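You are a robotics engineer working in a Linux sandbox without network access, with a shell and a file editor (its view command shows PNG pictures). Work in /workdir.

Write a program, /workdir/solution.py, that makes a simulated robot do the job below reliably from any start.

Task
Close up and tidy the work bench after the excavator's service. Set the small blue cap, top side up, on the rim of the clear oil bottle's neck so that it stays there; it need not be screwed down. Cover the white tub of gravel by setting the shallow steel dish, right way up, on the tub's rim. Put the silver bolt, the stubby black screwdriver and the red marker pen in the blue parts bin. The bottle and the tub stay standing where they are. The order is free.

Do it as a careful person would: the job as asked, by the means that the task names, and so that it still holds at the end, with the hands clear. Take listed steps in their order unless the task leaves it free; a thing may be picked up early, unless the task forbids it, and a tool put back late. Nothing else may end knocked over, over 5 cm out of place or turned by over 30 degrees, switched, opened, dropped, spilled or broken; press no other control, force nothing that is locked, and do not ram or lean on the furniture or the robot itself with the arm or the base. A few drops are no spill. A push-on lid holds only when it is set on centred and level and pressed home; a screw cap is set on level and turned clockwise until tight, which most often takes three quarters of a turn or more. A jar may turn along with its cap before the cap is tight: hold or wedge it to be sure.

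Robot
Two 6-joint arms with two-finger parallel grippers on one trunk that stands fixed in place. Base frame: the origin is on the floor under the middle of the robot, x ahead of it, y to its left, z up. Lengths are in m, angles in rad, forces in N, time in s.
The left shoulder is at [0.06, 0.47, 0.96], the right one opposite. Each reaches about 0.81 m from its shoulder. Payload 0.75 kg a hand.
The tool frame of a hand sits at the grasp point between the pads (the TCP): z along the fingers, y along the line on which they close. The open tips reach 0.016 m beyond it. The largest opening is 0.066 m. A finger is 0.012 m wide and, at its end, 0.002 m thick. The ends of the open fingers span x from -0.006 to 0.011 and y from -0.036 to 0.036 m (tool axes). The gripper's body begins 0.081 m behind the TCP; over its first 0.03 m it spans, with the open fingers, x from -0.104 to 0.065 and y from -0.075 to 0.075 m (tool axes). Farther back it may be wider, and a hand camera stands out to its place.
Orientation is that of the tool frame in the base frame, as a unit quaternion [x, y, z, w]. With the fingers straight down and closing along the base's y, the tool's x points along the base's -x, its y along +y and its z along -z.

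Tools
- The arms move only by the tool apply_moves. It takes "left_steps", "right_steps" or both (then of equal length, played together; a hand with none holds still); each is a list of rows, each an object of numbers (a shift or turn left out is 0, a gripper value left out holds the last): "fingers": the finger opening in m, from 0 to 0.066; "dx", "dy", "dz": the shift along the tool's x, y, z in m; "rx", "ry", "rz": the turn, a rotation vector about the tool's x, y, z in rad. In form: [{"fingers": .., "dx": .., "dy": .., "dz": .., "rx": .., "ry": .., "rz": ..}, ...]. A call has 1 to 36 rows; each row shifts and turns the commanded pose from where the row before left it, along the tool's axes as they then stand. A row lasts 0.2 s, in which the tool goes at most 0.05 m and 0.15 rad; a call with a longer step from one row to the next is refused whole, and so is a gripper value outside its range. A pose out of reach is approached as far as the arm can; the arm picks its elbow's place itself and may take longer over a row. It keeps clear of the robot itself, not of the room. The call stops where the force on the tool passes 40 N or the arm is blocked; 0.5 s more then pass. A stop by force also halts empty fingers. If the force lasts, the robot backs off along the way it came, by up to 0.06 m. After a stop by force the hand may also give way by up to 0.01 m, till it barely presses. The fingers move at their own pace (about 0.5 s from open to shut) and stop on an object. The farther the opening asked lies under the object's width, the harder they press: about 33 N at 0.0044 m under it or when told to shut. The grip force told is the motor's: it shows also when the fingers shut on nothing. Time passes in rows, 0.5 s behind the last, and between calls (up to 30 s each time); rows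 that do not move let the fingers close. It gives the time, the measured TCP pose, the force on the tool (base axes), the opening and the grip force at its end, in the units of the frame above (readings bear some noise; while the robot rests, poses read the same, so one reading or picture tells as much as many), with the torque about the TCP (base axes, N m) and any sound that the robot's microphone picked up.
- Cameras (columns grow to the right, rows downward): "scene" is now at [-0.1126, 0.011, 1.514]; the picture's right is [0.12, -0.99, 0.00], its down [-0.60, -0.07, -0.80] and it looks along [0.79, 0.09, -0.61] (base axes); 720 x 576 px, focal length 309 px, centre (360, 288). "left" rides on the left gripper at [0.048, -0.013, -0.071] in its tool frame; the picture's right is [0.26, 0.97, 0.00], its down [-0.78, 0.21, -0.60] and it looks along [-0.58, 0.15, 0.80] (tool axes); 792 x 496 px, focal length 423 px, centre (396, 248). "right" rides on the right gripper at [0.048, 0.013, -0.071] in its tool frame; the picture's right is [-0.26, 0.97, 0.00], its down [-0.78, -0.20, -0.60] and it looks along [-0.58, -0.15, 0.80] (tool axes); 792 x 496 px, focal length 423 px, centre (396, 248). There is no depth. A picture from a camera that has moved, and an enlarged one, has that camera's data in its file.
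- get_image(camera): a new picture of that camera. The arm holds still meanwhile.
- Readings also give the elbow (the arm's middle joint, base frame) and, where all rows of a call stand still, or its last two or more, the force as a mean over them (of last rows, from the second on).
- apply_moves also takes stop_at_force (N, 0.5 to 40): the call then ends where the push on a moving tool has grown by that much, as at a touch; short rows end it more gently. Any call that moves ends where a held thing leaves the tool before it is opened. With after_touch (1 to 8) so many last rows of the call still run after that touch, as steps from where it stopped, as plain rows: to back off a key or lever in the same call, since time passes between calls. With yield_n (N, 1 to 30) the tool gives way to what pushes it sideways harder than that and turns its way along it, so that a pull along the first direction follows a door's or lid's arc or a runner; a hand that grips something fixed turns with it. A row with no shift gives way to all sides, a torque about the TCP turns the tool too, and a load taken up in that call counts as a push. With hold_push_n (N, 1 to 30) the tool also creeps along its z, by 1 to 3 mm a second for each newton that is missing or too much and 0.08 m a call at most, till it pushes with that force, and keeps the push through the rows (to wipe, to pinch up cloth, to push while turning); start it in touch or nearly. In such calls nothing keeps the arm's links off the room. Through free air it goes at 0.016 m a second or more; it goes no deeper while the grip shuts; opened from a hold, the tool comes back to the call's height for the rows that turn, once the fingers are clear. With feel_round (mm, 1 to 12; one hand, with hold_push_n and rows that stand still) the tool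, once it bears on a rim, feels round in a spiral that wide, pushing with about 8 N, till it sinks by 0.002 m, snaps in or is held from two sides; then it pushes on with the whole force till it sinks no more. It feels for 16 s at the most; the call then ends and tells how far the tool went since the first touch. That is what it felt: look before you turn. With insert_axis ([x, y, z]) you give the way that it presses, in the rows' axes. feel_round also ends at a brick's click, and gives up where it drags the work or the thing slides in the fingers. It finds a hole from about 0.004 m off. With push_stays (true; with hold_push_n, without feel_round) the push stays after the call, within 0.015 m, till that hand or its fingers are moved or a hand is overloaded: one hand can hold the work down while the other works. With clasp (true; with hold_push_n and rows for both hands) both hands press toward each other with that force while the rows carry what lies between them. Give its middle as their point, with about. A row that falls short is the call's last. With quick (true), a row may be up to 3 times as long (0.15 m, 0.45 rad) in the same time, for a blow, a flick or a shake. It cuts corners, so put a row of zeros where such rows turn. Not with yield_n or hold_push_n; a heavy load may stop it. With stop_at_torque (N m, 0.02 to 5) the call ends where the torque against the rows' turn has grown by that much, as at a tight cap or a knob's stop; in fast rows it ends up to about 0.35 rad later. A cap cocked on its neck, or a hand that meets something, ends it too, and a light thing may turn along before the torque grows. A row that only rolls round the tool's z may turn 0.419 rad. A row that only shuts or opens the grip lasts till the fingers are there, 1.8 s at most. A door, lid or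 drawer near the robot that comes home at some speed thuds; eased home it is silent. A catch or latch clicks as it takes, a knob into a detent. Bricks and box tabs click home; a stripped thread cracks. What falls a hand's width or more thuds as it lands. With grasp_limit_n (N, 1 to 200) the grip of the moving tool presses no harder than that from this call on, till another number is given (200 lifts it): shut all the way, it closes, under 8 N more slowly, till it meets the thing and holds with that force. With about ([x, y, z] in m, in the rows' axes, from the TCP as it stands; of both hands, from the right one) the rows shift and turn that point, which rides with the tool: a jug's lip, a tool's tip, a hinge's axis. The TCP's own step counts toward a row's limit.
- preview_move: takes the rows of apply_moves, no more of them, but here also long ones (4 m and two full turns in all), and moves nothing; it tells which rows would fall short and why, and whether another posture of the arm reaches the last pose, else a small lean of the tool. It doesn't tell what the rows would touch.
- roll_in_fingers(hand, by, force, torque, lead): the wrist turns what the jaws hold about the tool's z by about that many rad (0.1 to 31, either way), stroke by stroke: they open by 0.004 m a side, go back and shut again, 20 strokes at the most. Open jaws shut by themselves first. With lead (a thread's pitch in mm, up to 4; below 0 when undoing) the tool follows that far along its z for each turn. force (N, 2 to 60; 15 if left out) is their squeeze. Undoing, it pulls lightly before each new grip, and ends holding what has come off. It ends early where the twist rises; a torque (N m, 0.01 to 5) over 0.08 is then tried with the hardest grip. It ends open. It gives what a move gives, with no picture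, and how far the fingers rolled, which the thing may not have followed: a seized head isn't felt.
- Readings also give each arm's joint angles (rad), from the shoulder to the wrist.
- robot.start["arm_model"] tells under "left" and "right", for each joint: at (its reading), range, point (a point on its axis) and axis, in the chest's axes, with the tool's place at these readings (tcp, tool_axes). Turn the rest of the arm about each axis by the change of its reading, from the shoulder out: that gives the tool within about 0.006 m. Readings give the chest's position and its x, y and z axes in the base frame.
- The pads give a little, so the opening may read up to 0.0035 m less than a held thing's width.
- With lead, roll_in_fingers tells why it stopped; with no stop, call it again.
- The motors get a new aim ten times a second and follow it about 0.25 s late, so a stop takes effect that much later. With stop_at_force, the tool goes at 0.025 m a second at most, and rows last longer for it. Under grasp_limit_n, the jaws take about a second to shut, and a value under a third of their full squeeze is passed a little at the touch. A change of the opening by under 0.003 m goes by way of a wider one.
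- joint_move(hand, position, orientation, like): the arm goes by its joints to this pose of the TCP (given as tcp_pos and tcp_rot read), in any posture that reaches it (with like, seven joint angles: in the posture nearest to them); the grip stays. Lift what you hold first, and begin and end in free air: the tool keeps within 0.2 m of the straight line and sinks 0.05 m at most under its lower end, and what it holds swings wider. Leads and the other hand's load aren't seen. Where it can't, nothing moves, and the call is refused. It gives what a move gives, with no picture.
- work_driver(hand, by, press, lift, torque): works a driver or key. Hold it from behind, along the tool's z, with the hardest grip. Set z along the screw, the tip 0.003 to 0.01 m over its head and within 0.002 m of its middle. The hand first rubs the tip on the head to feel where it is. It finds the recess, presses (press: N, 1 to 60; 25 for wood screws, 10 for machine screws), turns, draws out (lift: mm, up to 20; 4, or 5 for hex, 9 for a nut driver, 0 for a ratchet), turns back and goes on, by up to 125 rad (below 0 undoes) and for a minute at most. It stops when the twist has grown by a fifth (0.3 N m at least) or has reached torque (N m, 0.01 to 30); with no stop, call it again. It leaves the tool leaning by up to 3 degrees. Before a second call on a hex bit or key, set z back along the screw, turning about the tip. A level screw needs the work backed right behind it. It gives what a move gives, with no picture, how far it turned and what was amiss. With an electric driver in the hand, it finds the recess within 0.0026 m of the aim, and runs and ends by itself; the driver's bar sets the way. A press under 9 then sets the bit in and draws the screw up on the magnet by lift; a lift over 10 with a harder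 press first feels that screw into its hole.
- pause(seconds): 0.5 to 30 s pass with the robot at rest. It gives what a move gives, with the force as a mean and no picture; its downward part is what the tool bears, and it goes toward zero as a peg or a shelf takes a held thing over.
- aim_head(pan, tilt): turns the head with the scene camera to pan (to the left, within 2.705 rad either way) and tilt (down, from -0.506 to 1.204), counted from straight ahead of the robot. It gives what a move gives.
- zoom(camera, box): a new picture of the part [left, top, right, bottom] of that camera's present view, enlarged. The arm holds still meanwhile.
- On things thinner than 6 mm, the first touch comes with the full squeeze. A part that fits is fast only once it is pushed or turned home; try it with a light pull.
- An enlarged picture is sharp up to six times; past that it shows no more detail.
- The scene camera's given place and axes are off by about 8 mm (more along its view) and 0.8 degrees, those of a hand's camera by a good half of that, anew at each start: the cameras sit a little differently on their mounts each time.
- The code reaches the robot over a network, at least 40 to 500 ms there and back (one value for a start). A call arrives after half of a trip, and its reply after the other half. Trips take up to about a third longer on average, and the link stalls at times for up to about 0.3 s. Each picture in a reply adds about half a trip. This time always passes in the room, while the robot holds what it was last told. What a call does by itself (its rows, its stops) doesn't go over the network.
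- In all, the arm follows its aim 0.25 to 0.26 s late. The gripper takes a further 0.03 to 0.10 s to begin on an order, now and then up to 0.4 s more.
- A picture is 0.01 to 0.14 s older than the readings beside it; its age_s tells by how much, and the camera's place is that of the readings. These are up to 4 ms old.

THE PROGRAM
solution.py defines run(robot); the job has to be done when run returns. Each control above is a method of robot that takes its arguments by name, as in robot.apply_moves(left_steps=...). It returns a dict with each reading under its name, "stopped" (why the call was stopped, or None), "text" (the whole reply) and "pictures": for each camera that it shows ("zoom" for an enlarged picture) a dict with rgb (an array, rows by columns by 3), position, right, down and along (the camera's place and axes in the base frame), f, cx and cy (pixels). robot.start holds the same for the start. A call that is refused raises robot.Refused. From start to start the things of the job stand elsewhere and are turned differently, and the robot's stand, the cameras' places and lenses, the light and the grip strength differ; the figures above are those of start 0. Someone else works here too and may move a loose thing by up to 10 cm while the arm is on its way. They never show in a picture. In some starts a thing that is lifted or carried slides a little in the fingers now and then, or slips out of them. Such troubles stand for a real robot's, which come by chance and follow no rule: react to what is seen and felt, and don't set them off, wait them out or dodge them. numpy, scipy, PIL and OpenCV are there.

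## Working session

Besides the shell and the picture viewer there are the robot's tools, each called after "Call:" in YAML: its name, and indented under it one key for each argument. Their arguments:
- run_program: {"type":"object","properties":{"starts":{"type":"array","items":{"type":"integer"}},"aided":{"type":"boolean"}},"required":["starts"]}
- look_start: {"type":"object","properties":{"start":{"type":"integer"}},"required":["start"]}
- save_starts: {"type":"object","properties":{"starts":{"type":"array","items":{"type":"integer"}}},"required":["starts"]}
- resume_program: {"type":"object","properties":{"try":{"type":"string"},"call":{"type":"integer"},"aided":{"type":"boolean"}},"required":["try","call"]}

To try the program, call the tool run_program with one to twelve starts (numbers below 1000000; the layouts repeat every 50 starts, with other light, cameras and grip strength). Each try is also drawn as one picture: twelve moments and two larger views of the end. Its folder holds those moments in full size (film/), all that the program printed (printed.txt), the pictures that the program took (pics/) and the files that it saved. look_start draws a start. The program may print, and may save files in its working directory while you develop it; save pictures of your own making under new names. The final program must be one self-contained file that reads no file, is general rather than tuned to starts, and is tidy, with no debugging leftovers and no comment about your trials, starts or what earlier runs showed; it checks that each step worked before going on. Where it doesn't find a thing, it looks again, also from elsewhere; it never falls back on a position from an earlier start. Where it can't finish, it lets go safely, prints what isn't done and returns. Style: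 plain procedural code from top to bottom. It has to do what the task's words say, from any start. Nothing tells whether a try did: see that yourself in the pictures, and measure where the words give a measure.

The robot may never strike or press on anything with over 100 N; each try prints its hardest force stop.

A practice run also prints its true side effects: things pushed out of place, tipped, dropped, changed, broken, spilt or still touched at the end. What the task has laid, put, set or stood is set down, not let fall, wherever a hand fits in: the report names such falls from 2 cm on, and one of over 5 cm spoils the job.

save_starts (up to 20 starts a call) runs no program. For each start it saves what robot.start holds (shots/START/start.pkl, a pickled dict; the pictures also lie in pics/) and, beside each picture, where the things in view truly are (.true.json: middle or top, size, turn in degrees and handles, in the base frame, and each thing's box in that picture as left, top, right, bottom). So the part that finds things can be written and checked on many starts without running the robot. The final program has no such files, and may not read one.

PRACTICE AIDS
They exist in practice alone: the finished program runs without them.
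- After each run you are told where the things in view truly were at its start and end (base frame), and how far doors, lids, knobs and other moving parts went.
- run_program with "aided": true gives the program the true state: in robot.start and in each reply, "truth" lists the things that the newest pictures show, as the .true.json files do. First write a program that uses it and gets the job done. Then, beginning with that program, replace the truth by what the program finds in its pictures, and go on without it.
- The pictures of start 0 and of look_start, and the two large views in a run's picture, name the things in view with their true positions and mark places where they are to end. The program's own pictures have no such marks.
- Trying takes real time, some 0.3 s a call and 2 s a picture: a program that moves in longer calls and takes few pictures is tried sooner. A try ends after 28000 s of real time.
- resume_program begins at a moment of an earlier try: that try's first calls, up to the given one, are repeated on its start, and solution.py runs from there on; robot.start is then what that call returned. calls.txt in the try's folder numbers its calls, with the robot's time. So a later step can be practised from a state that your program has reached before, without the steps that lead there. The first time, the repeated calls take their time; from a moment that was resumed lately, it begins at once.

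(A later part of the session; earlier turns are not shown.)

```bash
cd /workdir && cat parts/p4_find.py parts/p4_track.py
```

```text
# ---------------------------------------------------------------- finding things in pictures

# A paint tells how the tones change toward the inside of an outline, and whether the other way counts too.
PAINTS = {"blue": (0, 1, 0, 0), "hole": (0, -1, 0, 0), "red": (0, -0.5, -0.5, 0), "amber": (0, -2, 0, 0),
          "dark": (-1, -2, 0, 0), "bright": (1, 0, 0, 0), "pale": (0.7, -3, 0, 0),
          "line": (1, 0, 0, 1), "inner": (1, 0, 0, 1), "outer": (1, 0, 0, 1)}


def turned(name, paint, *rings):
    """A convex part of a thing, spanned by rings round its axis."""
    points = np.concatenate([ring(name, 48, *size) for size in rings])
    return SimpleNamespace(paint=paint, solid=len(rings) > 1, points=points)


def slab(paint, *levels):
    """A convex part of a thing, spanned by rectangles: height, x from and to, y from and to."""
    points = np.array([(x, y, level[0]) for level in levels for x in level[1:3] for y in level[3:]])
    return SimpleNamespace(paint=paint, solid=len(levels) > 1, points=points)


PARTS = {
    "cap": [turned("cap", "blue", (0, 0.0167), (0.0155, 0.0167), (0.016, 0.0161)),
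            turned("cap", "line", (0.0151, 0.0162))],
    "bottle": [turned("bottle", "amber", (0, 0.0287), (0.004, 0.0337), (0.1304, 0.0337), (0.1643, 0.0155)),
               turned("bottle", "blue", (0.1706, 0.0169), (0.1721, 0.0169)), turned("bottle", "hole", (0.172, 0.0136))],
    "neck": [turned("neck", "blue", (-0.0174, 0.0169), (-0.0159, 0.0169)), turned("neck", "hole", (-0.016, 0.0136))],
    "dish": [turned("dish", "line", (0.0413, 0.0749)), turned("dish", "inner", (0.012, 0.0639)),
             turned("dish", "outer", (0, 0.05), (0.004, 0.058), (0.012, 0.0648), (0.0413, 0.0749))],
    "tub": [turned("tub", "pale", (0, 0.0501), (0.0856, 0.0579)), turned("tub", "line", (0.0856, 0.0577))],
    "marker": [turned("marker", "bright", (-0.0586, 0.0084), (0.0193, 0.0084)),
               turned("marker", "red", (0.0217, 0.0091), (0.0675, 0.0085)),
               turned("marker", "red", (-0.0664, 0.0083), (-0.0586, 0.0084))],
    "screwdriver": [turned("screwdriver", "dark", (-0.0482, 0.004), (-0.0435, 0.015, 0.07), (-0.0394, 0.0172, 0.07),
                           (-0.019, 0.0165, 0.07), (-0.005, 0.012, 0.1)),
                    turned("screwdriver", "dark", (-0.007, 0.012, 0.1), (0.001, 0.0133, 0.1), (0.003, 0.011)),
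                    turned("screwdriver", "bright", (0.004, 0.002), (0.033, 0.002)),
                    turned("screwdriver", "dark", (0.033, 0.0028), (0.043, 0.0027), (0.048, 0.001))],
    "bolt": [turned("bolt", "bright", (-0.024, 0.0042, 0, 0.0014), (0.0261, 0.0035)),
             slab("bright", (0.0169, -0.029, -0.0228, -0.005, 0.005)),
             turned("bolt", None, (-0.029, 0.009, 0, 0.002), (-0.0228, 0.009, 0, 0.002))],
    "bin": [slab("blue", (0, -0.112, 0.114, -0.071, 0.071), (0.0655, -0.112, 0.118, -0.071, 0.071)),
            slab("blue", (0, -0.112, -0.11, -0.071, 0.071), (0.124, -0.114, -0.112, -0.074, 0.074)),
            slab("blue", (0, -0.112, 0.114, 0.062, 0.071), (0.124, -0.114, 0.117, 0.066, 0.074)),
            slab("blue", (0, -0.112, 0.114, -0.071, -0.062), (0.124, -0.114, 0.117, -0.074, -0.066))]}
# The step of the search for each thing, and the score from which it counts as seen.
STEP = {"cap": 0.004, "bottle": 0.005, "neck": 0.004, "dish": 0.005, "tub": 0.005, "marker": 0.006,
        "screwdriver": 0.006, "bolt": 0.004, "bin": 0.012}
SEEN_FROM = {"cap": 0.6, "bottle": 0.55, "neck": 0.7, "dish": 0.5, "tub": 0.55, "marker": 0.7,
             "screwdriver": 0.6, "bolt": 0.56, "bin": 0.66}
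CLEAR_EDGE, CHANCE_SCORE = 0.06, 0.35


def size_of(name):
    return np.ptp(surface_points(name), axis=0)


def outline(name, eye, count):
    """Some points, outward normals and paints along the outlines that a thing shows to an eye, in its own axes."""
    gaze, spacing = unit(-eye), np.pi * size_of(name)[:2].mean() / count
    across = unit(np.cross(gaze, [0.6, 0.8, 0] if abs(gaze[2]) > 0.5 else UP))
    shown = []
    for part in PARTS[name]:
        rays = part.points - eye
        flat = rays @ np.c_[across, np.cross(gaze, across)] * length(eye) / np.maximum(rays @ gaze, 0.005)[:, None]
        order = cv2.convexHull(flat.astype(np.float32), returnPoints=False)[:, 0]
        order = np.r_[order, order[0]]
        way = np.r_[0, np.cumsum(length(np.diff(flat[order], axis=0)))]
        marks = np.arange(min(spacing, way[-1]) / 2, way[-1], spacing)
        sides = unit(np.cross(rays[order[1:]], rays[order[:-1]]))
        points = np.stack([np.interp(marks, way, values) for values in part.points[order].T], -1)
        shown.append(SimpleNamespace(paint=part.paint, solid=part.solid, sides=sides, distance=length(rays.mean(0)),
                                     points=points, normals=sides[np.searchsorted(way, marks) - 1]))
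    samples = []
    for a in (part for part in shown if part.paint):
        # A vessel's inner lines show only through its opening, its first part, and the outer ones only beside it.
        beyond = ((a.points - eye) @ shown[0].sides.T).max(1)
        keep = {"inner": beyond < 0, "outer": beyond > 0.002}.get(a.paint, np.ones(len(beyond), bool))
        for b in shown:
            if a is not b and a.solid and b.solid and (b.distance < a.distance or b.paint == a.paint):
                keep &= ((a.points - eye) @ b.sides.T).max(1) > -0.0003
        samples.append((a.points[keep], a.normals[keep], np.repeat(a.paint, keep.sum())))
    return [np.concatenate(values) for values in zip(*samples)]


def sight(S, shot):
    """A shot made ready for the search: its tones and the tone of the bare bench."""
    view = SimpleNamespace(hand=shot.hand, camera=true_camera(S, shot), tone=tones(blur(shot.rgb, 0.6)),
                           seen=shot.seen, bench=None)
    bench = tones_at(screened(view, {}), cell_points(S.map, 8 * np.argwhere(S.map.bare[::8, ::8])[:, ::-1]))
    bench = bench[np.isfinite(bench[:, 0])]
    view.bench = np.median(bench, 0) if len(bench) > 20 else None
    return view


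def screened(view, things):
    """A view with NaN for what the fingers and these things cover."""
    seen = view.seen.copy()
    for name, pose in things.items():
        for part in PARTS[name]:
            seen &= ~outline_mask(view.camera, carry(pose, part.points), seen.shape, 2)
    return SimpleNamespace(**{**vars(view), "seen": seen, "tone": np.where(seen[..., None], view.tone, np.nan)})


def tones_at(view, points):
    pixels = project(view.camera, points).astype(np.float32).reshape(-1, 2)
    padded = np.resize(pixels, (len(pixels) // 1000 + 1, 1000, 2))
    found = cv2.remap(view.tone, padded, None, cv2.INTER_LINEAR, borderValue=(np.nan,) * 3)
    return found.reshape(-1, 3)[:len(pixels)].reshape(points.shape)


def eye_of(view, poses):
    return carry(np.linalg.inv(poses), view.camera.pose[None, :3, 3])[..., 0, :]


def edge_maps(tone, paint, spread=2):
    """For each of twelve directions, how clear an edge of a paint faces that way within some pixels."""
    down, right = (np.nan_to_num(-2.5 * slope) for slope in np.gradient(blur(tone @ np.float32(paint[:3]), 0.6)))
    size = np.hypot(down, right) + 1e-6
    clearness = size / (0.5 * size + 0.5 * cv2.dilate(size, np.ones((4 * spread + 1,) * 2)) + CLEAR_EDGE)
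    maps = np.full((12, tone.shape[0] + 2, tone.shape[1] + 2), np.nan, np.float16)
    for layer, (x, y, _) in zip(maps, np.float32(heading(np.arange(12) * np.pi / 6))):
        facing = (x * right + y * down) / size
        facing = np.square(np.square(facing if paint[3] else excess(facing)))
        widened = cv2.dilate(clearness * facing, np.ones((2 * spread - 1,) * 2))
        layer[1:-1, 1:-1] = np.where(np.isnan(tone[..., 0]), np.nan, blur(widened, 0.5 * spread))
    return maps


def likely_places(view, name, places, count):
    """The places at which something of a thing's main colour stands out most from what is round it."""
    levels = places[:, None] + np.array([[0.5], [0.8]]) * size_of(name)[2] * UP
    around = levels[:, :1] + 0.9 * size_of(name)[1] * heading(np.arange(12) * np.pi / 6)
    paint = np.float32(PAINTS[PARTS[name][0].paint][:3])
    inside, outside = tones_at(view, levels) @ paint, tones_at(view, around) @ paint
    stands_out = np.median(np.nan_to_num(np.fmax(*inside.T)[:, None] - outside, nan=0.1), 1)
    return places[np.argsort(-stands_out)[:count]]


def rough_poses(view, name, places, count):
    """The few poses, with the thing lying at one of some places, that agree best with a picture."""
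    step, size = STEP[name], size_of(name)
    places = places[np.isfinite(tones_at(view, places[:, None] + np.array([[0], [size[2]]]) * UP)).any((1, 2))]
    if len(places) == 0:
        return []
    yaws = np.arange(0, 2 * np.pi, 3 * step / size[0]) if name in RODS + ("bin",) else np.zeros(1)
    if len(yaws) > 1:
        places = likely_places(view, name, places, 60000 // len(yaws))
    poses = standing(*places[:, :2].T[..., None], yaws, places[:, 2:]).reshape(-1, 4, 4)
    poses = poses @ standing(-PARTS[name][0].points[:, 0].mean(), 0, 0, 0)
    eyes, scores = eye_of(view, poses), np.zeros(len(poses))
    scale = min(1, 3.5 * np.median(length(eyes)) / (step * view.camera.f))
    tone = cv2.resize(view.tone, None, fx=scale, fy=scale, interpolation=cv2.INTER_AREA)
    kinds = sorted({PAINTS[part.paint] for part in PARTS[name] if part.paint})
    maps = np.array([edge_maps(tone, kind) for kind in kinds])
    groups = np.round(3 * unit(eyes)) @ [1, 8, 64]
    for group in np.unique(groups):
        alike = groups == group
        points, normals, paints = outline(name, eyes[alike].mean(0), 36)
        on, off = (scale * project(view.camera, carry(poses[alike], p)) for p in (points, points + 0.001 * normals))
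        facing = np.round(np.arctan2(*np.moveaxis(off - on, -1, 0)[::-1]) * 6 / np.pi).astype(int) % 12
        columns, rows = np.moveaxis(np.clip(on + 1 + scale / 2, 0, np.array(maps.shape[:1:-1]) - 1).astype(int), -1, 0)
        edges = maps[[kinds.index(PAINTS[paint]) for paint in paints], facing, rows, columns]
        scores[alike] = np.nan_to_num(np.float32(edges), nan=0.2).mean(1)
    best, marks = [], carry(poses, np.array([[0, 0, 0], [size[0] / 4, 0, 0]]))
    while len(best) < count and scores.max() > 0:
        best.append(poses[scores.argmax()])
        scores[length(marks - marks[scores.argmax()]).max(1) < 2.5 * step] = 0
    return best


def moved(pose, twists):
    """A pose shifted and turned in its own axes."""
    return pose @ frame(twists[..., :3], rotation(twists[..., 3:]))


def edge_profiles(view, name, pose, reach):
    """The outline of a thing, and how clear an edge of the right kind is at each distance from it."""
    eye = eye_of(view, pose)
    points, normals, paints = outline(name, eye, 100)
    paints = np.float32([PAINTS[paint] for paint in paints])
    width = max(STEP[name] / 7, 0.9 * length(eye) / view.camera.f)
    offsets = np.arange(-int(3 * reach / width), int(3 * reach / width) + 1) * width / 3
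    values = (tones_at(view, carry(pose, points + offsets[:, None, None] * normals)) * paints[:, :3]).sum(-1)
    change = -gaussian_filter1d(values, 3, axis=0, order=1, truncate=2.5) * 3 * np.sqrt(2 * np.pi)
    strength = excess(change) + paints[:, 3] * excess(-change)
    return points, normals, offsets, strength / (0.5 * strength + 0.5 * np.fmax.reduce(strength) + CLEAR_EDGE)


def fit_pose(view, name, pose, freedom):
    """The pose near a guess whose outline lies best on a picture's edges, with its score and the share in sight.

    The rows of freedom are the largest shifts and turns tried, in the thing's axes."""
    reach = np.abs(freedom[:, :3]).max() + 2 * STEP[name]
    for span in (1.0, 0.4):
        points, normals, offsets, profiles = edge_profiles(view, name, pose, reach)
        effects = freedom @ np.c_[normals, np.cross(points, normals)].T
        filled, seen = np.nan_to_num(profiles), np.isfinite(profiles[len(offsets) // 2])

        def cost(numbers):
            place = np.clip((numbers @ effects - offsets[0]) / (offsets[1] - offsets[0]), 0, len(offsets) - 1.001)
            below, samples = place.astype(int), np.arange(len(points))
            values = filled[below, samples] * (1 - place % 1) + filled[below + 1, samples] * (place % 1)
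            return 0.004 * (numbers ** 2).sum(1) - values @ seen / max(seen.sum(), 10)

        high = np.full(len(freedom), span)
        numbers = search(cost, np.r_[random_tries(-high, high, 600), [0 * high]], -high, high, 8, 3)[0]
        best = minimize(lambda tried: cost(tried[None])[0], numbers, method="SLSQP",
                        options={"eps": 0.002, "ftol": 1e-6})
        pose, total = moved(pose, best.x @ freedom), best.fun
    around = tones_at(view, carry(pose, points + (0.001 + 2 * STEP[name]) * normals)[seen])
    return SimpleNamespace(pose=pose, score=-total, share=seen.mean(), merit=seen.mean() * (-total - CHANCE_SCORE),
                           on_bench=bench_share(view, around))


def bench_share(view, tone):
    """The share of some tones that are the bench's, in light or shade."""
    tone = tone[np.isfinite(tone[:, 0])]
    if view.bench is None or len(tone) == 0:
        return 1.0
    return np.mean((np.abs(tone - view.bench) < [0.65, 0.16, 0.08]).all(1))


def bench_freedom(name):
    """How a thing that lies on the bench may be off a rough pose; the screwdriver may tip forward."""
    step = 1.5 * STEP[name]
    freedom = np.diag([step, step, 0, 0, 0.12, 2 * step / size_of(name)[0]])
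    freedom[4, [0, 2]] = -0.002, -0.002
    return freedom[[0, 1] + [5] * (name in RODS + ("bin",)) + [4] * (name == "screwdriver")]


def turn_bin_round(view, pose, former):
    """The bin's pose with its x toward the end whose wall has the label and the gap, which are not blue."""
    ends = sorted([pose, pose @ standing(0, 0, np.pi, 0)], key=lambda end: -end[:3, 0] @ former[:3, 0])
    wall = block((0.114, 0.114, 1), (-0.055, 0.055, 12), (0.03, 0.115, 12))
    blues = np.array([tones_at(view, carry(end, wall))[:, 1] for end in ends])
    not_blue = np.sum(blues[:, np.isfinite(blues).all(0)] < 0.17 + (0.17 if view.bench is None else view.bench[1]), 1)
    return ends[int(not_blue[1] > not_blue[0] + 3)]


# ---------------------------------------------------------------- keeping track of the things
# S.things holds the poses of the things that are known and not in a hand.

LARGE = ("bin", "tub", "bottle", "dish")
EXPECTED, SEEN_IN_HAND, SURE_IN_HAND = 0.07, 0.63, 0.72
# How far off centre, how high and how tilted a thing may be on its rim.
SEATED = {"cap": (0.005, 0.006, 0.16), "dish": (0.012, 0.004, 0.06)}
PAD = np.array([0.003, 0.0, 0.01])
# How far a gripped thing may be shifted and turned about the middle of the pads: along its side, across it and upward.
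LOOSENESS = {"cap": np.array([0.008, 0.002, 0.006, 0.08, 0.2, 0.08]),
             "dish": np.array([0.002, 0.001, 0.006, 0.08, 0.2, 0.03])}


def others(S, *names):
    return {other: pose for other, pose in S.things.items() if other not in names}


def support(S, name):
    """The goal of a thing if the thing lies in or on it, else the bench."""
    goal = GOALS.get(name)
    if name not in S.things or goal not in S.things:
        return "bench"
    place = (np.linalg.inv(S.things[goal]) @ S.things[name])[:3, 3]
    if goal == "bin":
        return goal if (np.abs(place[:2]) < BIN_HALF).all() else "bench"
    return goal if length(place[:2]) < 0.04 and place[2] > 0.04 else "bench"


def is_done(S, name):
    """Whether a thing lies in the bin, or has been set level and centred in its rim."""
    goal = support(S, name)
    if goal in ("bench", "bin"):
        return goal == "bin"
    pose = S.things[name]
    errors = length((pose - S.things[goal])[:2, 3]), pose[2, 3] - SEAT_Z[goal], length(pose[:2, 2])
    return name not in S.dropped and np.less(errors, SEATED[name]).all()


def note(S, name, pose):
    """Record where a thing is; what lies in the bin goes along with it."""
    for rod in [rod for rod in RODS if support(S, rod) == name]:
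        S.things[rod] = pose @ np.linalg.inv(S.things[name]) @ S.things[rod]
    S.things[name] = pose


def displacement(name, pose, other):
    """How far a thing's middle, or one of its ends, lies from where it does in another pose."""
    ends = np.array([[-0.5, 0, 0], [0.5, 0, 0]]) * size_of(name) * (name in RODS + ("bin",))
    return length(carry(pose, ends) - carry(other, ends)).max()


def expect(S, view, name, freedom=None):
    """Fit a thing where it is known to be; tells whether it is there, and whether it is surely gone."""
    def distance(pose):
        return length(pose[:2, 3] - view.camera.pose[:2, 3])

    nearer = {other: pose for other, pose in others(S, name, support(S, name)).items()
              if distance(pose) < distance(S.things[name]) and support(S, other) != "bin" or support(S, other) == name}
    fit = fit_pose(screened(view, nearer), name, S.things[name], bench_freedom(name) if freedom is None else freedom)
    in_sight = fit.share > 0.3 and eye_of(view, fit.pose)[2] > size_of(name)[2] + 0.025
    fit.there = in_sight and fit.score > SEEN_FROM[name] - EXPECTED
    fit.gone = in_sight and not fit.there
    return fit


def track(S, view, name, freedom=None):
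    """Better a thing's pose from a view; False if the view shows that it is gone."""
    fit = expect(S, view, name, freedom)
    if fit.there:
        note(S, name, fit.pose)
    return not fit.gone


def find(S, views, name, places, good, within=None, guesses=()):
    """Search views for a thing at some places and poses, and record the best of the good fits."""
    found = []
    for view in views:
        clear = screened(view, {} if name in LARGE else others(S, name, within))
        near = places[length(places - view.camera.pose[:3, 3]) < (0.5 if view.hand else np.inf)]
        rough = [*guesses, *rough_poses(clear, name, near, 6)]
        fits = [fit_pose(clear, name, pose, bench_freedom(name)) for pose in rough]
        found += [(fit, clear) for fit in fits if good(fit)]
    if found:
        fit, clear = max(found, key=lambda pair: pair[0].merit)
        note(S, name, turn_bin_round(clear, fit.pose, S.things.get(name, fit.pose)) if name == "bin" else fit.pose)
    return bool(found)


def find_on_bench(S, views, name):
    """Search the front part of the bench, where the arms reach, for a thing."""
    places = np.stack(grid(np.arange(0.2, 0.85, STEP[name]), np.arange(-0.75, 0.65, STEP[name]), [BENCH_Z]), -1)
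    depth = 0.45 if name in LARGE else 0.4
    places = places[map_value(S.map.bench, places) & ~map_value(S.map.bench, places - [depth, 0, 0])]
    return find(S, views, name, places,
                lambda fit: fit.share > 0.65 and fit.score > SEEN_FROM[name] and (name in LARGE or fit.on_bench > 0.65))


def find_in_bin(S, view):
    """Search the bin's floor for the small parts; those that are not seen there are forgotten."""
    expected = {rod: S.things.pop(rod) for rod in RODS if support(S, rod) == "bin"}
    # On the blue floor, steel stands out by its colour as much as by its brightness.
    view = SimpleNamespace(**{**vars(view), "tone": view.tone - view.tone[..., 1:2] * np.float32([1, 0, 0])})
    for rod in [rod for rod in RODS if rod not in S.things]:
        xs, ys = (np.arange(-half, half, STEP[rod]) for half in BIN_INSIDE)
        floor = carry(S.things["bin"], np.stack(grid(xs, ys, [SEAT_Z["bin"] - BENCH_Z]), -1))
        least = SEEN_FROM[rod] + (-EXPECTED if rod in expected else EXPECTED)
        guesses = [standing(*expected[rod][:2, 3], yaw_of(expected[rod]), SEAT_Z["bin"])] if rod in expected else []
        find(S, [view], rod, floor, lambda fit: fit.share > 0.3 and fit.score > least, "bin", guesses)


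def find_on_rim(S, view, name):
    """Look for the dish or the cap on its rim, level or cocked."""
    goal, clear = GOALS[name], screened(view, {})
    seat = standing(*S.things[goal][:2, 3], 0, SEAT_Z[goal])
    pivot, freedom = 0.6 * size_of(name)[0] * UP, np.diag([0.008, 0.008, 0.006, 0.15, 0.15, 0])[:5]
    tilts = np.r_[0.2 * heading(np.arange(6) * np.pi / 3), 0.4 * heading(np.arange(10) * np.pi / 5)]
    guesses = [seat] + [seat @ frame(pivot + 0.004 * UP, rotation(tilt)) @ frame(-pivot, np.eye(3)) for tilt in tilts]
    fit = max((fit_pose(clear, name, guess, freedom) for guess in guesses), key=lambda fit: fit.merit)
    if fit.share > 0.3 and fit.score > SEEN_FROM[name]:
        note(S, name, fit.pose)
    else:
        S.things.pop(name, None)


def see_load(S, view, plan):
    """Measure how a thing sits in the fingers; gives its pose, and whether it was made out."""
    name, tool = plan.name, view.camera.pose @ np.linalg.inv(mount_of(plan.hand, S.calibration))
    clear = view if name == "cap" else screened(view, {})

    def fitted(hold, scale):
        side, pad = unit(np.cross(hold[:3, 1], UP)), carry(hold, PAD[None])[0]
        axes = np.array([side, hold[:3, 1], np.cross(side, hold[:3, 1])])
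        slides = np.r_[np.c_[axes, 0 * axes], np.c_[np.cross(pad, axes), axes]]
        return fit_pose(clear, name, tool @ np.linalg.inv(hold), slides * scale * LOOSENESS[name][:, None])

    fit = fitted(plan.hold, 1)
    if fit.score < SURE_IN_HAND:
        slips = [shifted(plan.hold, slide * size_of(name)[2] * UP) @ frame(PAD, turn(1, pivot)) @ frame(-PAD, np.eye(3))
                 for slide in (0, 0.2, 0.4, 0.6) for pivot in (-0.6, -0.3, 0, 0.3, 0.6)]
        fit = max([fitted(slip, 1) for slip in slips], key=lambda other: other.score * (other.share > 0.18))
    fit = fitted(np.linalg.inv(fit.pose) @ tool, 0.5)
    seen = fit.share > 0.18 and fit.score > SEEN_IN_HAND
    if seen:
        plan.hold = np.linalg.inv(fit.pose) @ tool
        S.load = carry(np.linalg.inv(plan.hold), surface_points(name))
    return tool @ np.linalg.inv(plan.hold), seen
```

```bash
cd /workdir && cat parts/p5_plan.py
```

```text
# ---------------------------------------------------------------- planning

# Points on the undersides of gripper and arm.
GRIPPER = np.concatenate([
    block((-0.018, 0.018, 2), (-0.075, 0.075, 19), (-0.076, -0.076, 1)),
    block((-0.006, 0.006, 2), (-0.075, 0.075, 7), (-0.076, -0.076, 1)),
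    block((-0.024, 0.024, 2), (-0.075, 0.075, 7), (-0.098, -0.098, 1)),
    block((-0.047, 0, 6), (-0.024, 0.024, 4), (0, 0, 1)) @ turn(1, 0.436).T + [-0.061, 0, -0.114],
    block((-0.052, -0.03, 4), (-0.024, 0.024, 3), (-0.108, -0.108, 1)),
    block((-0.115, -0.045, 3), (-0.024, 0.024, 3), (-0.118, -0.118, 1)),
    block((-0.028, 0.028, 2), (-0.032, 0.032, 2), (-0.11, -0.22, 8))])
CAMERA_BODY = block((-0.012, 0.016, 4), (-0.01, 0.01, 3), (0.002, -0.016, 2))
FOREARM_BODY = block((-0.04, 0.32, 19), (-0.042, 0.042, 3), (-0.04, -0.04, 1))
FINGER_EDGES = np.concatenate([FINGER[:4] + share * (FINGER[4:] - FINGER[:4]) for share in np.linspace(0, 1.2, 7)]
                              + [KNUCKLE[3::5]])
NO_LOAD = np.zeros((0, 3))
# How things are gripped: the fingers' opening before and on the thing, height of the fingertips, turn round
# the thing, span along it, distance from its axis, slope of the gripped wall, the hand's bank, its most pitch,
# and what it costs to lift the thing and to set it down with a stretched arm.
GRIP_FIELDS = ("opening", "width", "tips", "round", "along", "radius", "slope", "bank", "pitch", "strain")
GRIPS = {name: SimpleNamespace(**dict(zip(GRIP_FIELDS, row))) for name, row in {
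    "cap": (0.052, (0.028, 0.036), 0.0025, np.pi, (0, 0), 0, 0, 0, -0.25, (6, 6)),
    "dish": (0.04, (0.0012, 0.008), 0.016, np.pi, (0, 0), 0.0675, 0.33, 0, 0.85, (1200, 150)),
    "marker": (0.034, (0.012, 0.021), 0.001, 0.5, (-0.02, 0.02), 0, 0, 0.36, 0.85, (10, 10)),
    "screwdriver": (0.05, (0.024, 0.039), 0.002, 0.5, (-0.028, -0.018), 0, 0, 0.42, 0.85, (10, 10)),
    "bolt": (0.026, (0.005, 0.02), 0.0005, 0.9, (-0.008, 0.002), 0, 0, 0.33, 0.85, (10, 10)),
    "bin": (0.04, (0.0012, 0.014), 0.1, np.pi, (-0.05, 0.05), 0.071, 0, 0, 0.85, (20, 20))}.items()}
# From how far, and at what slant, a hand's camera looks at each goal.
LOOKS = {"bin": (0.32, 0.0), "tub": (0.25, 0.5), "bottle": (0.17, 0.6)}
# Margins round the things, and what it costs to come within each.
MARGINS, MARGIN_COSTS = np.array([0.004, 0.007, 0.011, 0.017, 0.026]), np.array([30, 12, 2.5, 1, 0.5])
FLOOR_CORNER, FLOOR_CELL, FLOOR_SHAPE = np.array([0.1, -0.85]), 0.002, (450, 850)
EASY, TIGHT, BLOCKED = 12.0, 24.0, 45.0
LIFT, MOST_FALL, SLIDE = 0.04, 0.042, 0.036
# The wrist stays this far ahead of the waist's axis; near that axis the arm would swing round.
WRIST_AHEAD = 0.16


def height_map(things, bench=True):
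    """For each cell of the bench and each margin, the height under which a point is within that margin."""
    heights = np.zeros(FLOOR_SHAPE + MARGINS.shape, np.float32) + np.float32(BENCH_Z + MARGINS if bench else 0)
    for name, pose in things.items():
        first = np.clip((pose[:2, 3] - 0.17 - FLOOR_CORNER) / FLOOR_CELL, 0, np.subtract(FLOOR_SHAPE, 170)).astype(int)
        points = FLOOR_CORNER + (first + np.moveaxis(np.mgrid[:170, :170], 0, -1) + 0.5) * FLOOR_CELL
        window = heights[first[0]:first[0] + 170, first[1]:first[1] + 170]
        for prism in PRISMS[name]:
            near = beside(prism, pose, points)[..., None] < MARGINS
            window[:] = np.maximum(window, near * (pose[2, 3] + prism[5] + MARGINS))
    return heights


def free_space(things, touching=()):
    """Height maps for the arm, and for fingers and load, which may come near what is named in touching."""
    rest = {name: pose for name, pose in things.items() if name not in touching}
    return SimpleNamespace(arm=height_map(things), fingers=height_map(rest, "bench" not in touching))


def grip_space(S, name):
    return free_space(S.things, ("bench", name, support(S, name)))


def headroom(heights, points):
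    """How far sets of points stay above a height map, for each margin."""
    cells = [(points[..., k] - np.float32(FLOOR_CORNER[k])) / FLOOR_CELL for k in (0, 1)]
    rows, columns = (np.clip(cells[k], 0, FLOOR_SHAPE[k] - 1).astype(np.int32) for k in (0, 1))
    under = heights.reshape(-1, len(MARGINS)).take(np.moveaxis(rows * FLOOR_SHAPE[1] + columns, -1, 0), 0)
    return (np.moveaxis(points[..., 2], -1, 0)[..., None] - under).min(0)


def crowding(space, hand, ways, gap, load=NO_LOAD):
    """Cost of how near an arm comes to things in ways (rows of postures), with a load's points in its tool's axes."""
    _, fore, _, tool = (pose.astype(np.float32) for pose in link_frames(hand, np.nan_to_num(ways)))
    fingers = np.concatenate([finger_points(FINGER_EDGES, side, np.expand_dims(gap, (-2, -1))) for side in (-1, 1)], -2)
    body = np.r_[GRIPPER, CAMERA_BODY + MOUNT[hand][:3, 3]]
    parts = [(space.arm, fore, FOREARM_BODY), (space.arm, tool, body), (space.fingers, tool, fingers)]
    if load.size:
        parts.append((space.fingers, tool, load[..., None, :, :]))
    room = np.min([headroom(heights, carry(pose, np.float32(points))) for heights, pose, points in parts], 0).min(-2)
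    return np.clip(-room / 0.004, 0, 1) @ MARGIN_COSTS + 1000 * excess(-room[..., 0]) + 0 * ways.sum((-2, -1))


def awkwardness(hand, q, strain=6):
    """Cost of postures: near a joint's limit, stretched, with the wrist far rolled or the hand far tilted."""
    room = np.minimum(q - JOINT_LOW, JOINT_HIGH - q)
    return ((2 * excess(1 - room / 0.3) ** 2).sum(-1) + 0.3 * q[..., 3] ** 2 + 0.03 * q[..., 5] ** 2
            + strain * excess(STRETCHED - q[..., 2]) ** 2 + 2.4 * (1 + tool_at(hand, q)[..., 2, 2]))


def grip_box(name):
    grip = GRIPS[name]
    return [-1, -1, -0.85, -1, grip.along[0]], [1, 1, grip.pitch, 1, grip.along[1]]


def past_middle(numbers):
    """Numbers from -1 to 1, of which the middle half count as zero."""
    return np.sign(numbers) * excess(2 * np.abs(numbers) - 1)


def grips_for(name, numbers):
    """Grips on a thing: the tool's pose in its axes before and after the fingers shut, their opening and a cost.

    The numbers are the turn round the thing, side, pitch, bank and place along it.
    A rod that is taken askew needs a wider opening, and turns square to the fingers as they shut."""
    grip, (angle, side, pitch, bank, along) = GRIPS[name], numbers.T
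    angle = grip.round * (past_middle(angle) if name in RODS else np.round(angle) if name == "bin" else angle)
    skew = angle * (name in RODS)
    opening = (grip.opening + 0.012 * np.sin(np.abs(skew))) / np.cos(skew)
    bank = grip.bank * grip.opening / opening * past_middle(bank)
    axes = turn(0, bank - grip.slope) @ turn(2, np.where(side > 0, np.pi, 0)) @ turn(1, np.pi + pitch)
    tips = fingertips(0 * opening if grip.slope else opening) - PAD
    pad = np.stack(np.broadcast_arrays(0, grip.radius, grip.tips - (tips * axes[:, None, 2]).sum(-1).min(-1)), -1)
    square = frame(pad - axes @ PAD, axes)
    seen_edge_on = excess(-0.35 - pitch) * (name == "dish")
    cost = 12 * np.abs(skew) + 4 * np.abs(bank) + 15 * bank ** 2 + 10 * seen_edge_on
    before, after = standing(along, 0, angle, 0) @ square, standing(along, 0, angle - skew, 0) @ square
    return SimpleNamespace(grip=before, hold=after, opening=opening, cost=cost)


def fingertips(gap):
    return np.concatenate([finger_points(FINGER[:2], side, np.expand_dims(gap, -1)) for side in (-1, 1)], -2)


def arc(hand, tool, heights):
    """Postures at some heights over poses of the tool, from where the shoulder alone brings it down."""
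    return at_height(hand, joints_for(hand, tool)[..., None, :], tool[..., None, 2, 3] + heights)


def before_grip(hand, tool):
    """The posture from which the hand's camera has a last look at what is to be gripped."""
    offset = tool[..., :3, :3] @ [0.008, 0, -0.045]
    offset[..., 2] = np.maximum(offset[..., 2], LIFT)
    return joints_for(hand, shifted(tool, offset))


def grip_cost(S, name, space, hand, tool, opening):
    """Cost of gripping a thing at some poses of the tool; postures that have failed before are shunned."""
    ways = np.concatenate([arc(hand, tool, [0, 0.025]), before_grip(hand, tool)[:, None]], 1)
    failures = sum(8 * np.exp(-(length(ways[:, 0, :5] - q[:5]) / 0.3) ** 2) for q in S.failures[hand])
    return awkwardness(hand, ways, GRIPS[name].strain[0]).mean(1) + crowding(space, hand, ways, opening) + failures


def goal_box(goal):
    """Range of x, y, turn, roll, tilt and gap over the seat, where a thing is set down."""
    if goal == "bin":
        return [-0.1, -0.06, -np.pi, -0.6, -0.8, 0.002], [0.1, 0.06, np.pi, 0.6, 0.8, 0.04]
    if goal == "bench":
        return [0.3, -0.55, -np.pi, 0, 0, 0], [0.66, 0.4, np.pi, 0, 0, 0]
    return [0, 0, -np.pi, 0, 0, 0], [0, 0, np.pi, 0, 0, 0]


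def goal_poses(S, name, goal, numbers):
    x, y, yaw, roll, tilt, gap = numbers.T
    axes = turn(1, tilt) @ turn(0, roll)
    poses = standing(x, y, yaw) @ frame([0, 0, 0], axes)
    if goal != "bench":
        poses = S.things[goal] @ poses
    poses[:, 2, 3] = SEAT_Z[goal] + gap - (surface_points(name) @ axes[:, 2].T).min(0)
    return poses


def middle_of(name):
    """The point of a thing round which its weight lies."""
    return np.array([[np.mean(GRIPS[name].along), 0, AXIS_HEIGHT.get(name, 0)]])


def fall_height(name, goal, poses):
    """How far a thing's middle sinks when it is let go."""
    return carry(poses, middle_of(name))[..., 0, 2] - middle_of(name)[0, 2] - SEAT_Z[goal]


def bare_room(S, name):
    """For each cell of the map, how far round it the bench is bare or covered by this thing alone."""
    shown = on_level(S.map.camera, project(S.map.camera, carry(S.sources[name], surface_points(name))))
    hull = cv2.convexHull(((MAP_CORNER - shown[:, :2]) / CELL)[:, ::-1].astype(np.int32))
    own = morph(cv2.fillConvexPoly(np.zeros(MAP_SHAPE, np.uint8), hull, 1), cv2.MORPH_DILATE, 31)
    bare = morph((S.map.bare | own) & S.map.bench, cv2.MORPH_CLOSE, 25)
    return cv2.distanceTransform(bare.astype(np.uint8), cv2.DIST_L2, 5) * CELL


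def goal_space(S, name, goal):
    # What lies loose in the bin may be brushed, so it counts as lower than it is.
    things = {other: shifted(pose, -0.012 * UP * (support(S, other) == "bin"))
              for other, pose in others(S, name).items()}
    space = free_space(things, ("bench",) if goal == "bin" else ("bench", goal))
    space.room = bare_room(S, name) if goal == "bench" else None
    return space


def goal_cost(S, space, hand, name, goal, holds, numbers):
    poses, opening = goal_poses(S, name, goal, numbers), GRIPS[name].opening
    tool, cost = poses @ holds, 0.5 * numbers[:, 3] ** 2 + numbers[:, 4] ** 2
    if goal == "bin":
        fall = fall_height(name, goal, poses)
        tips = carry(tool, fingertips(opening))
        cost += (fall / 0.014) ** 2 + 400 * excess(fall - 0.015) + 3000 * excess(fall + 0.005 - MOST_FALL)
        cost += 3000 * excess(SEAT_Z[goal] + 0.002 - tips[..., 2].min(-1))
        inside = carry(np.linalg.inv(S.things[goal]), np.concatenate([tips, carry(poses, surface_points(name))], -2))
        cost += 20000 * excess(np.abs(inside[..., :2]) - BIN_INSIDE).max((-2, -1))
    if goal == "bench":
        room = map_value(space.room, poses[:, :3, 3]) - length(surface_points(name)[:, :2]).max()
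        cost += 100 * excess(0.04 - room) + 3000 * excess(0.005 - room)
    ways = arc(hand, tool, [0, 0.035, 0.07, 0.105] if goal == "bin" else [0, LIFT])
    load = carry(np.linalg.inv(holds), surface_points(name))
    return cost + awkwardness(hand, ways[:, 0], GRIPS[name].strain[1]) + crowding(space, hand, ways, opening, load)


def plan_transfer(S, hand, name, goal, pick=True, then=None, like=None):
    """The best grip and place for taking a thing to a goal, from where another transfer may go on.

    The numbers searched are five for the grip, six for the place and the turn of the next grip."""
    here, there = grip_space(S, name), goal_space(S, name, goal)

    def gripping(numbers):
        grips = grips_for(name, numbers[:, :5])
        tools = [(here, hand, S.things[name] @ grips.grip, grips.opening)] if pick else []
        if then:
            lying = goal_poses(S, name, goal, numbers[:, 5:11]) @ standing(0, 0, numbers[:, 11], 0)
            tools.append((there, then.hand, lying @ then.grip, then.opening))
        return tools

    def placing(numbers):
        grips = grips_for(name, numbers[:, :5])
        return grips.cost + goal_cost(S, there, hand, name, goal, grips.hold, numbers[:, 5:11])

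    def reach_there(numbers):
        holds = grips_for(name, numbers[:, :5]).hold
        return joints_for(hand, goal_poses(S, name, goal, numbers[:, 5:11]) @ holds).sum(1)

    def reach_here(numbers):
        postures = [joints_for(arm, tool) + before_grip(arm, tool) for _, arm, tool, _ in gripping(numbers)]
        return np.hstack([numbers, *postures]).sum(1)

    def cost(numbers):
        return placing(numbers) + sum(grip_cost(S, name, *each) for each in gripping(numbers))

    free_turn = np.pi if then and name not in RODS else 0
    low, high = (a + b + [c] for a, b, c in zip(grip_box(name), goal_box(goal), (-free_turn, free_turn)))
    tries = random_tries(low, high, 100000 if then else 40000)
    tries = tries[np.isfinite(batched(reach_there, tries))]
    tries = tries[np.isfinite(batched(reach_here, tries))][:12000 if goal in ("bin", "bench") else 2000]
    if len(tries) > 2000:
        tries = tries[np.argsort(batched(placing, tries))[:2000]]
    if like:
        tries = np.r_[tries, [like.numbers]]
    numbers, total = search(cost, tries, low, high, 64 if goal == "bin" else 16)
    best = grips_for(name, numbers[None, :5])
    return SimpleNamespace(name=name, hand=hand, goal=goal, cost=total, numbers=numbers, then=then,
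                           grip=best.grip[0], hold=best.hold[0], opening=best.opening[0],
                           target=goal_poses(S, name, goal, numbers[None, 5:11])[0])


def choose_transfer(S, name):
    """Straight to the goal if that goes well, or else by way of a free spot on the bench."""
    goal = GOALS[name]
    hands = sorted(HANDS, key=lambda hand: length(S.things[goal][:2, 3] - SHOULDER[hand][:2]))
    plans = [plan_transfer(S, hands[0], name, goal)]
    if plans[0].cost > (10 if goal == "bin" else 1):
        plans.append(plan_transfer(S, hands[1], name, goal))
    if min(plan.cost for plan in plans) > EASY:
        ideal = plan_transfer(S, hands[0], name, goal, pick=False)
        plans.append(plan_transfer(S, hands[0], name, goal, like=ideal))
        detour = ideal.cost + 8 * (1 + S.detours[name])
        for hand in hands:
            if min(plan.cost for plan in plans) > detour:
                plans.append(plan_transfer(S, hand, name, "bench", then=ideal))
                plans[-1].cost += detour
    return min(plans, key=lambda plan: plan.cost)


def cost_among(S, name, things):
    """What the transfer of a thing would cost if things stood otherwise."""
    return choose_transfer(SimpleNamespace(**{**vars(S), "things": things}), name).cost


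def all_else_done(S, name):
    """How things will stand when only one of them is left to do."""
    things = {other: pose for other, pose in S.things.items() if other == name or other not in GOALS}
    for other, goal in GOALS.items():
        if other != name and other not in RODS and goal in things:
            things[other] = standing(*things[goal][:2, 3], 0, SEAT_Z[goal])
    return things


def plan_slide(S, name):
    """A grip on the top of one of the bin's long walls, for sliding the bin a little away from a thing."""
    pose, space, (low, high) = S.things["bin"], grip_space(S, "bin"), grip_box("bin")
    hand = min(HANDS, key=lambda hand: length(pose[:2, 3] - SHOULDER[hand][:2]))
    place = carry(np.linalg.inv(pose) @ S.things[name], middle_of(name))[0, :2]
    shift = SLIDE * pose[:3, :2] @ unit(np.clip(place, -BIN_HALF, BIN_HALF) - place)

    def cost(numbers):
        grips, ends = grips_for("bin", numbers), (pose, shifted(pose, shift))
        return sum(grip_cost(S, "bin", space, hand, end @ grips.grip, grips.opening) for end in ends)

    numbers, total = search(cost, random_tries(low, high, 2000), low, high, 16)
    best = grips_for("bin", numbers[None])
    return SimpleNamespace(name="bin", hand=hand, cost=total, grip=best.grip[0], opening=best.opening[0], shift=shift)


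def plan_placing(S, plan):
    """The best place at the goal for a thing as it now sits in the fingers."""
    space, (low, high) = goal_space(S, plan.name, plan.goal), goal_box(plan.goal)
    if plan.then:
        low, high = plan.numbers[5:11] - [0.02, 0.02, 0.1, 0, 0, 0], plan.numbers[5:11] + [0.02, 0.02, 0.1, 0, 0, 0]
    wide = plan.goal in ("bin", "bench") and not plan.then
    tries = np.r_[random_tries(low, high, 6000 if wide else 300), [np.clip(plan.numbers[5:11], low, high)]]

    def cost(numbers):
        turning = 1 - np.cos(numbers[:, 2] - plan.numbers[7])
        return turning + goal_cost(S, space, plan.hand, plan.name, plan.goal, plan.hold, numbers)

    numbers, total = search(cost, tries, low, high, 32 if wide else 4)
    if total > BLOCKED:
        raise Trouble(f"no way to set the {plan.name} down as it is held")
    plan.numbers[5:11], plan.target = numbers, goal_poses(S, plan.name, plan.goal, numbers[None])[0]


def plan_way(S, hand, goal):
    """Two postures by way of which an arm gets to a goal: one over its start, one over its end."""
    space, gap = free_space(S.things), finger_gap(S, hand)

    def passage(a, b, count):
        ways = a[..., None, :] + np.linspace(0, 1, count)[:, None] * (b - a)[..., None, :]
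        distance = length(np.diff(tool_at(hand, ways)[..., :3, 3], axis=-2)).sum(-1)
        costs = crowding(space, hand, ways[..., None, :], gap, S.load)
        return distance * (1 + 10 * costs.mean(-1)) + 0.2 * excess(costs.max(-1) - costs[..., [0, -1]].max(-1))

    def over(q):
        higher = [q] + [lifted(hand, q, height) for height in (0.04, 0.08, 0.12, 0.16)]
        vias = raised(np.array(higher), np.array([0, 0.1, 0.2, 0.35, 0.55])[:, None]).reshape(-1, 6)
        reach = (link_frames(hand, vias)[2][:, :3, 3] - SHOULDER[hand]) @ heading(q[0])
        return vias[(vias[:, 1] >= min(q[1], JOINT_LOW[1])) & (reach >= min(reach[0], WRIST_AHEAD))]

    start = true_joints(S, hand)
    first, last = over(start), over(goal)
    costs = (passage(start, first, 12)[:, None] + passage(first[:, None], last, 24) + passage(goal, last, 12))
    i, j = np.unravel_index(costs.argmin(), costs.shape)
    return first[i], last[j]


def plan_look(S, hand, goal, like):
    """A posture much like another from which the hand's camera sees a goal past the fingers."""
    points = surface_points(goal)
    if goal == "bin":
        points = block((-0.11, 0.11, 5), (-0.07, 0.07, 3), (0, 0, 1))
    points = carry(S.things[goal], points[points[:, 2] > points[:, 2].max() - 0.03])
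    contents = [name for name in GOALS if support(S, name) == goal]
    space, screens = free_space(S.things), height_map(others(S, goal, *contents), False)
    camera, blind, (distance, slant) = tool_camera(S, hand), finger_mask(S, hand), LOOKS[goal]
    blind = morph(np.pad(blind, 300, constant_values=True), cv2.MORPH_DILATE, 21)
    depth = cv2.distanceTransform(blind.astype(np.uint8), cv2.DIST_L2, 3)

    def cost(q):
        tool = tool_at(hand, q)
        pixels = project(camera, carry(np.linalg.inv(tool), points)) + 300
        pixels = np.clip(pixels, 0, np.subtract(depth.shape[::-1], 1)).astype(int)
        covered = depth[pixels[..., 1], pixels[..., 0]]
        eye = (tool @ camera.pose)[:, :3, 3]
        rays = points[::3, None] + np.linspace(0.05, 0.8, 12)[:, None] * (eye[:, None, None] - points[::3, None])
        hidden, away = (headroom(screens, rays)[..., 0] < 0).mean(-1), eye - points.mean(0)
        return ((20 * np.minimum(covered / 20, 1) + covered / 20).mean(-1) + 15 * hidden
                + (np.log(length(away) / distance) / 0.15) ** 2 + ((np.arccos(unit(away)[:, 2]) - slant) / 0.2) ** 2
                + 3 * crowding(space, hand, q[:, None], finger_gap(S, hand)) + awkwardness(hand, q)
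                + ((q - like) ** 2) @ [2, 1, 1, 1, 1, 1])

    low, high = np.maximum(like - 0.9, JOINT_LOW + 0.03), np.minimum(like + 0.9, JOINT_HIGH - 0.03)
    return search(cost, random_tries(low, high, 3000), low, high, 16)[0]
```

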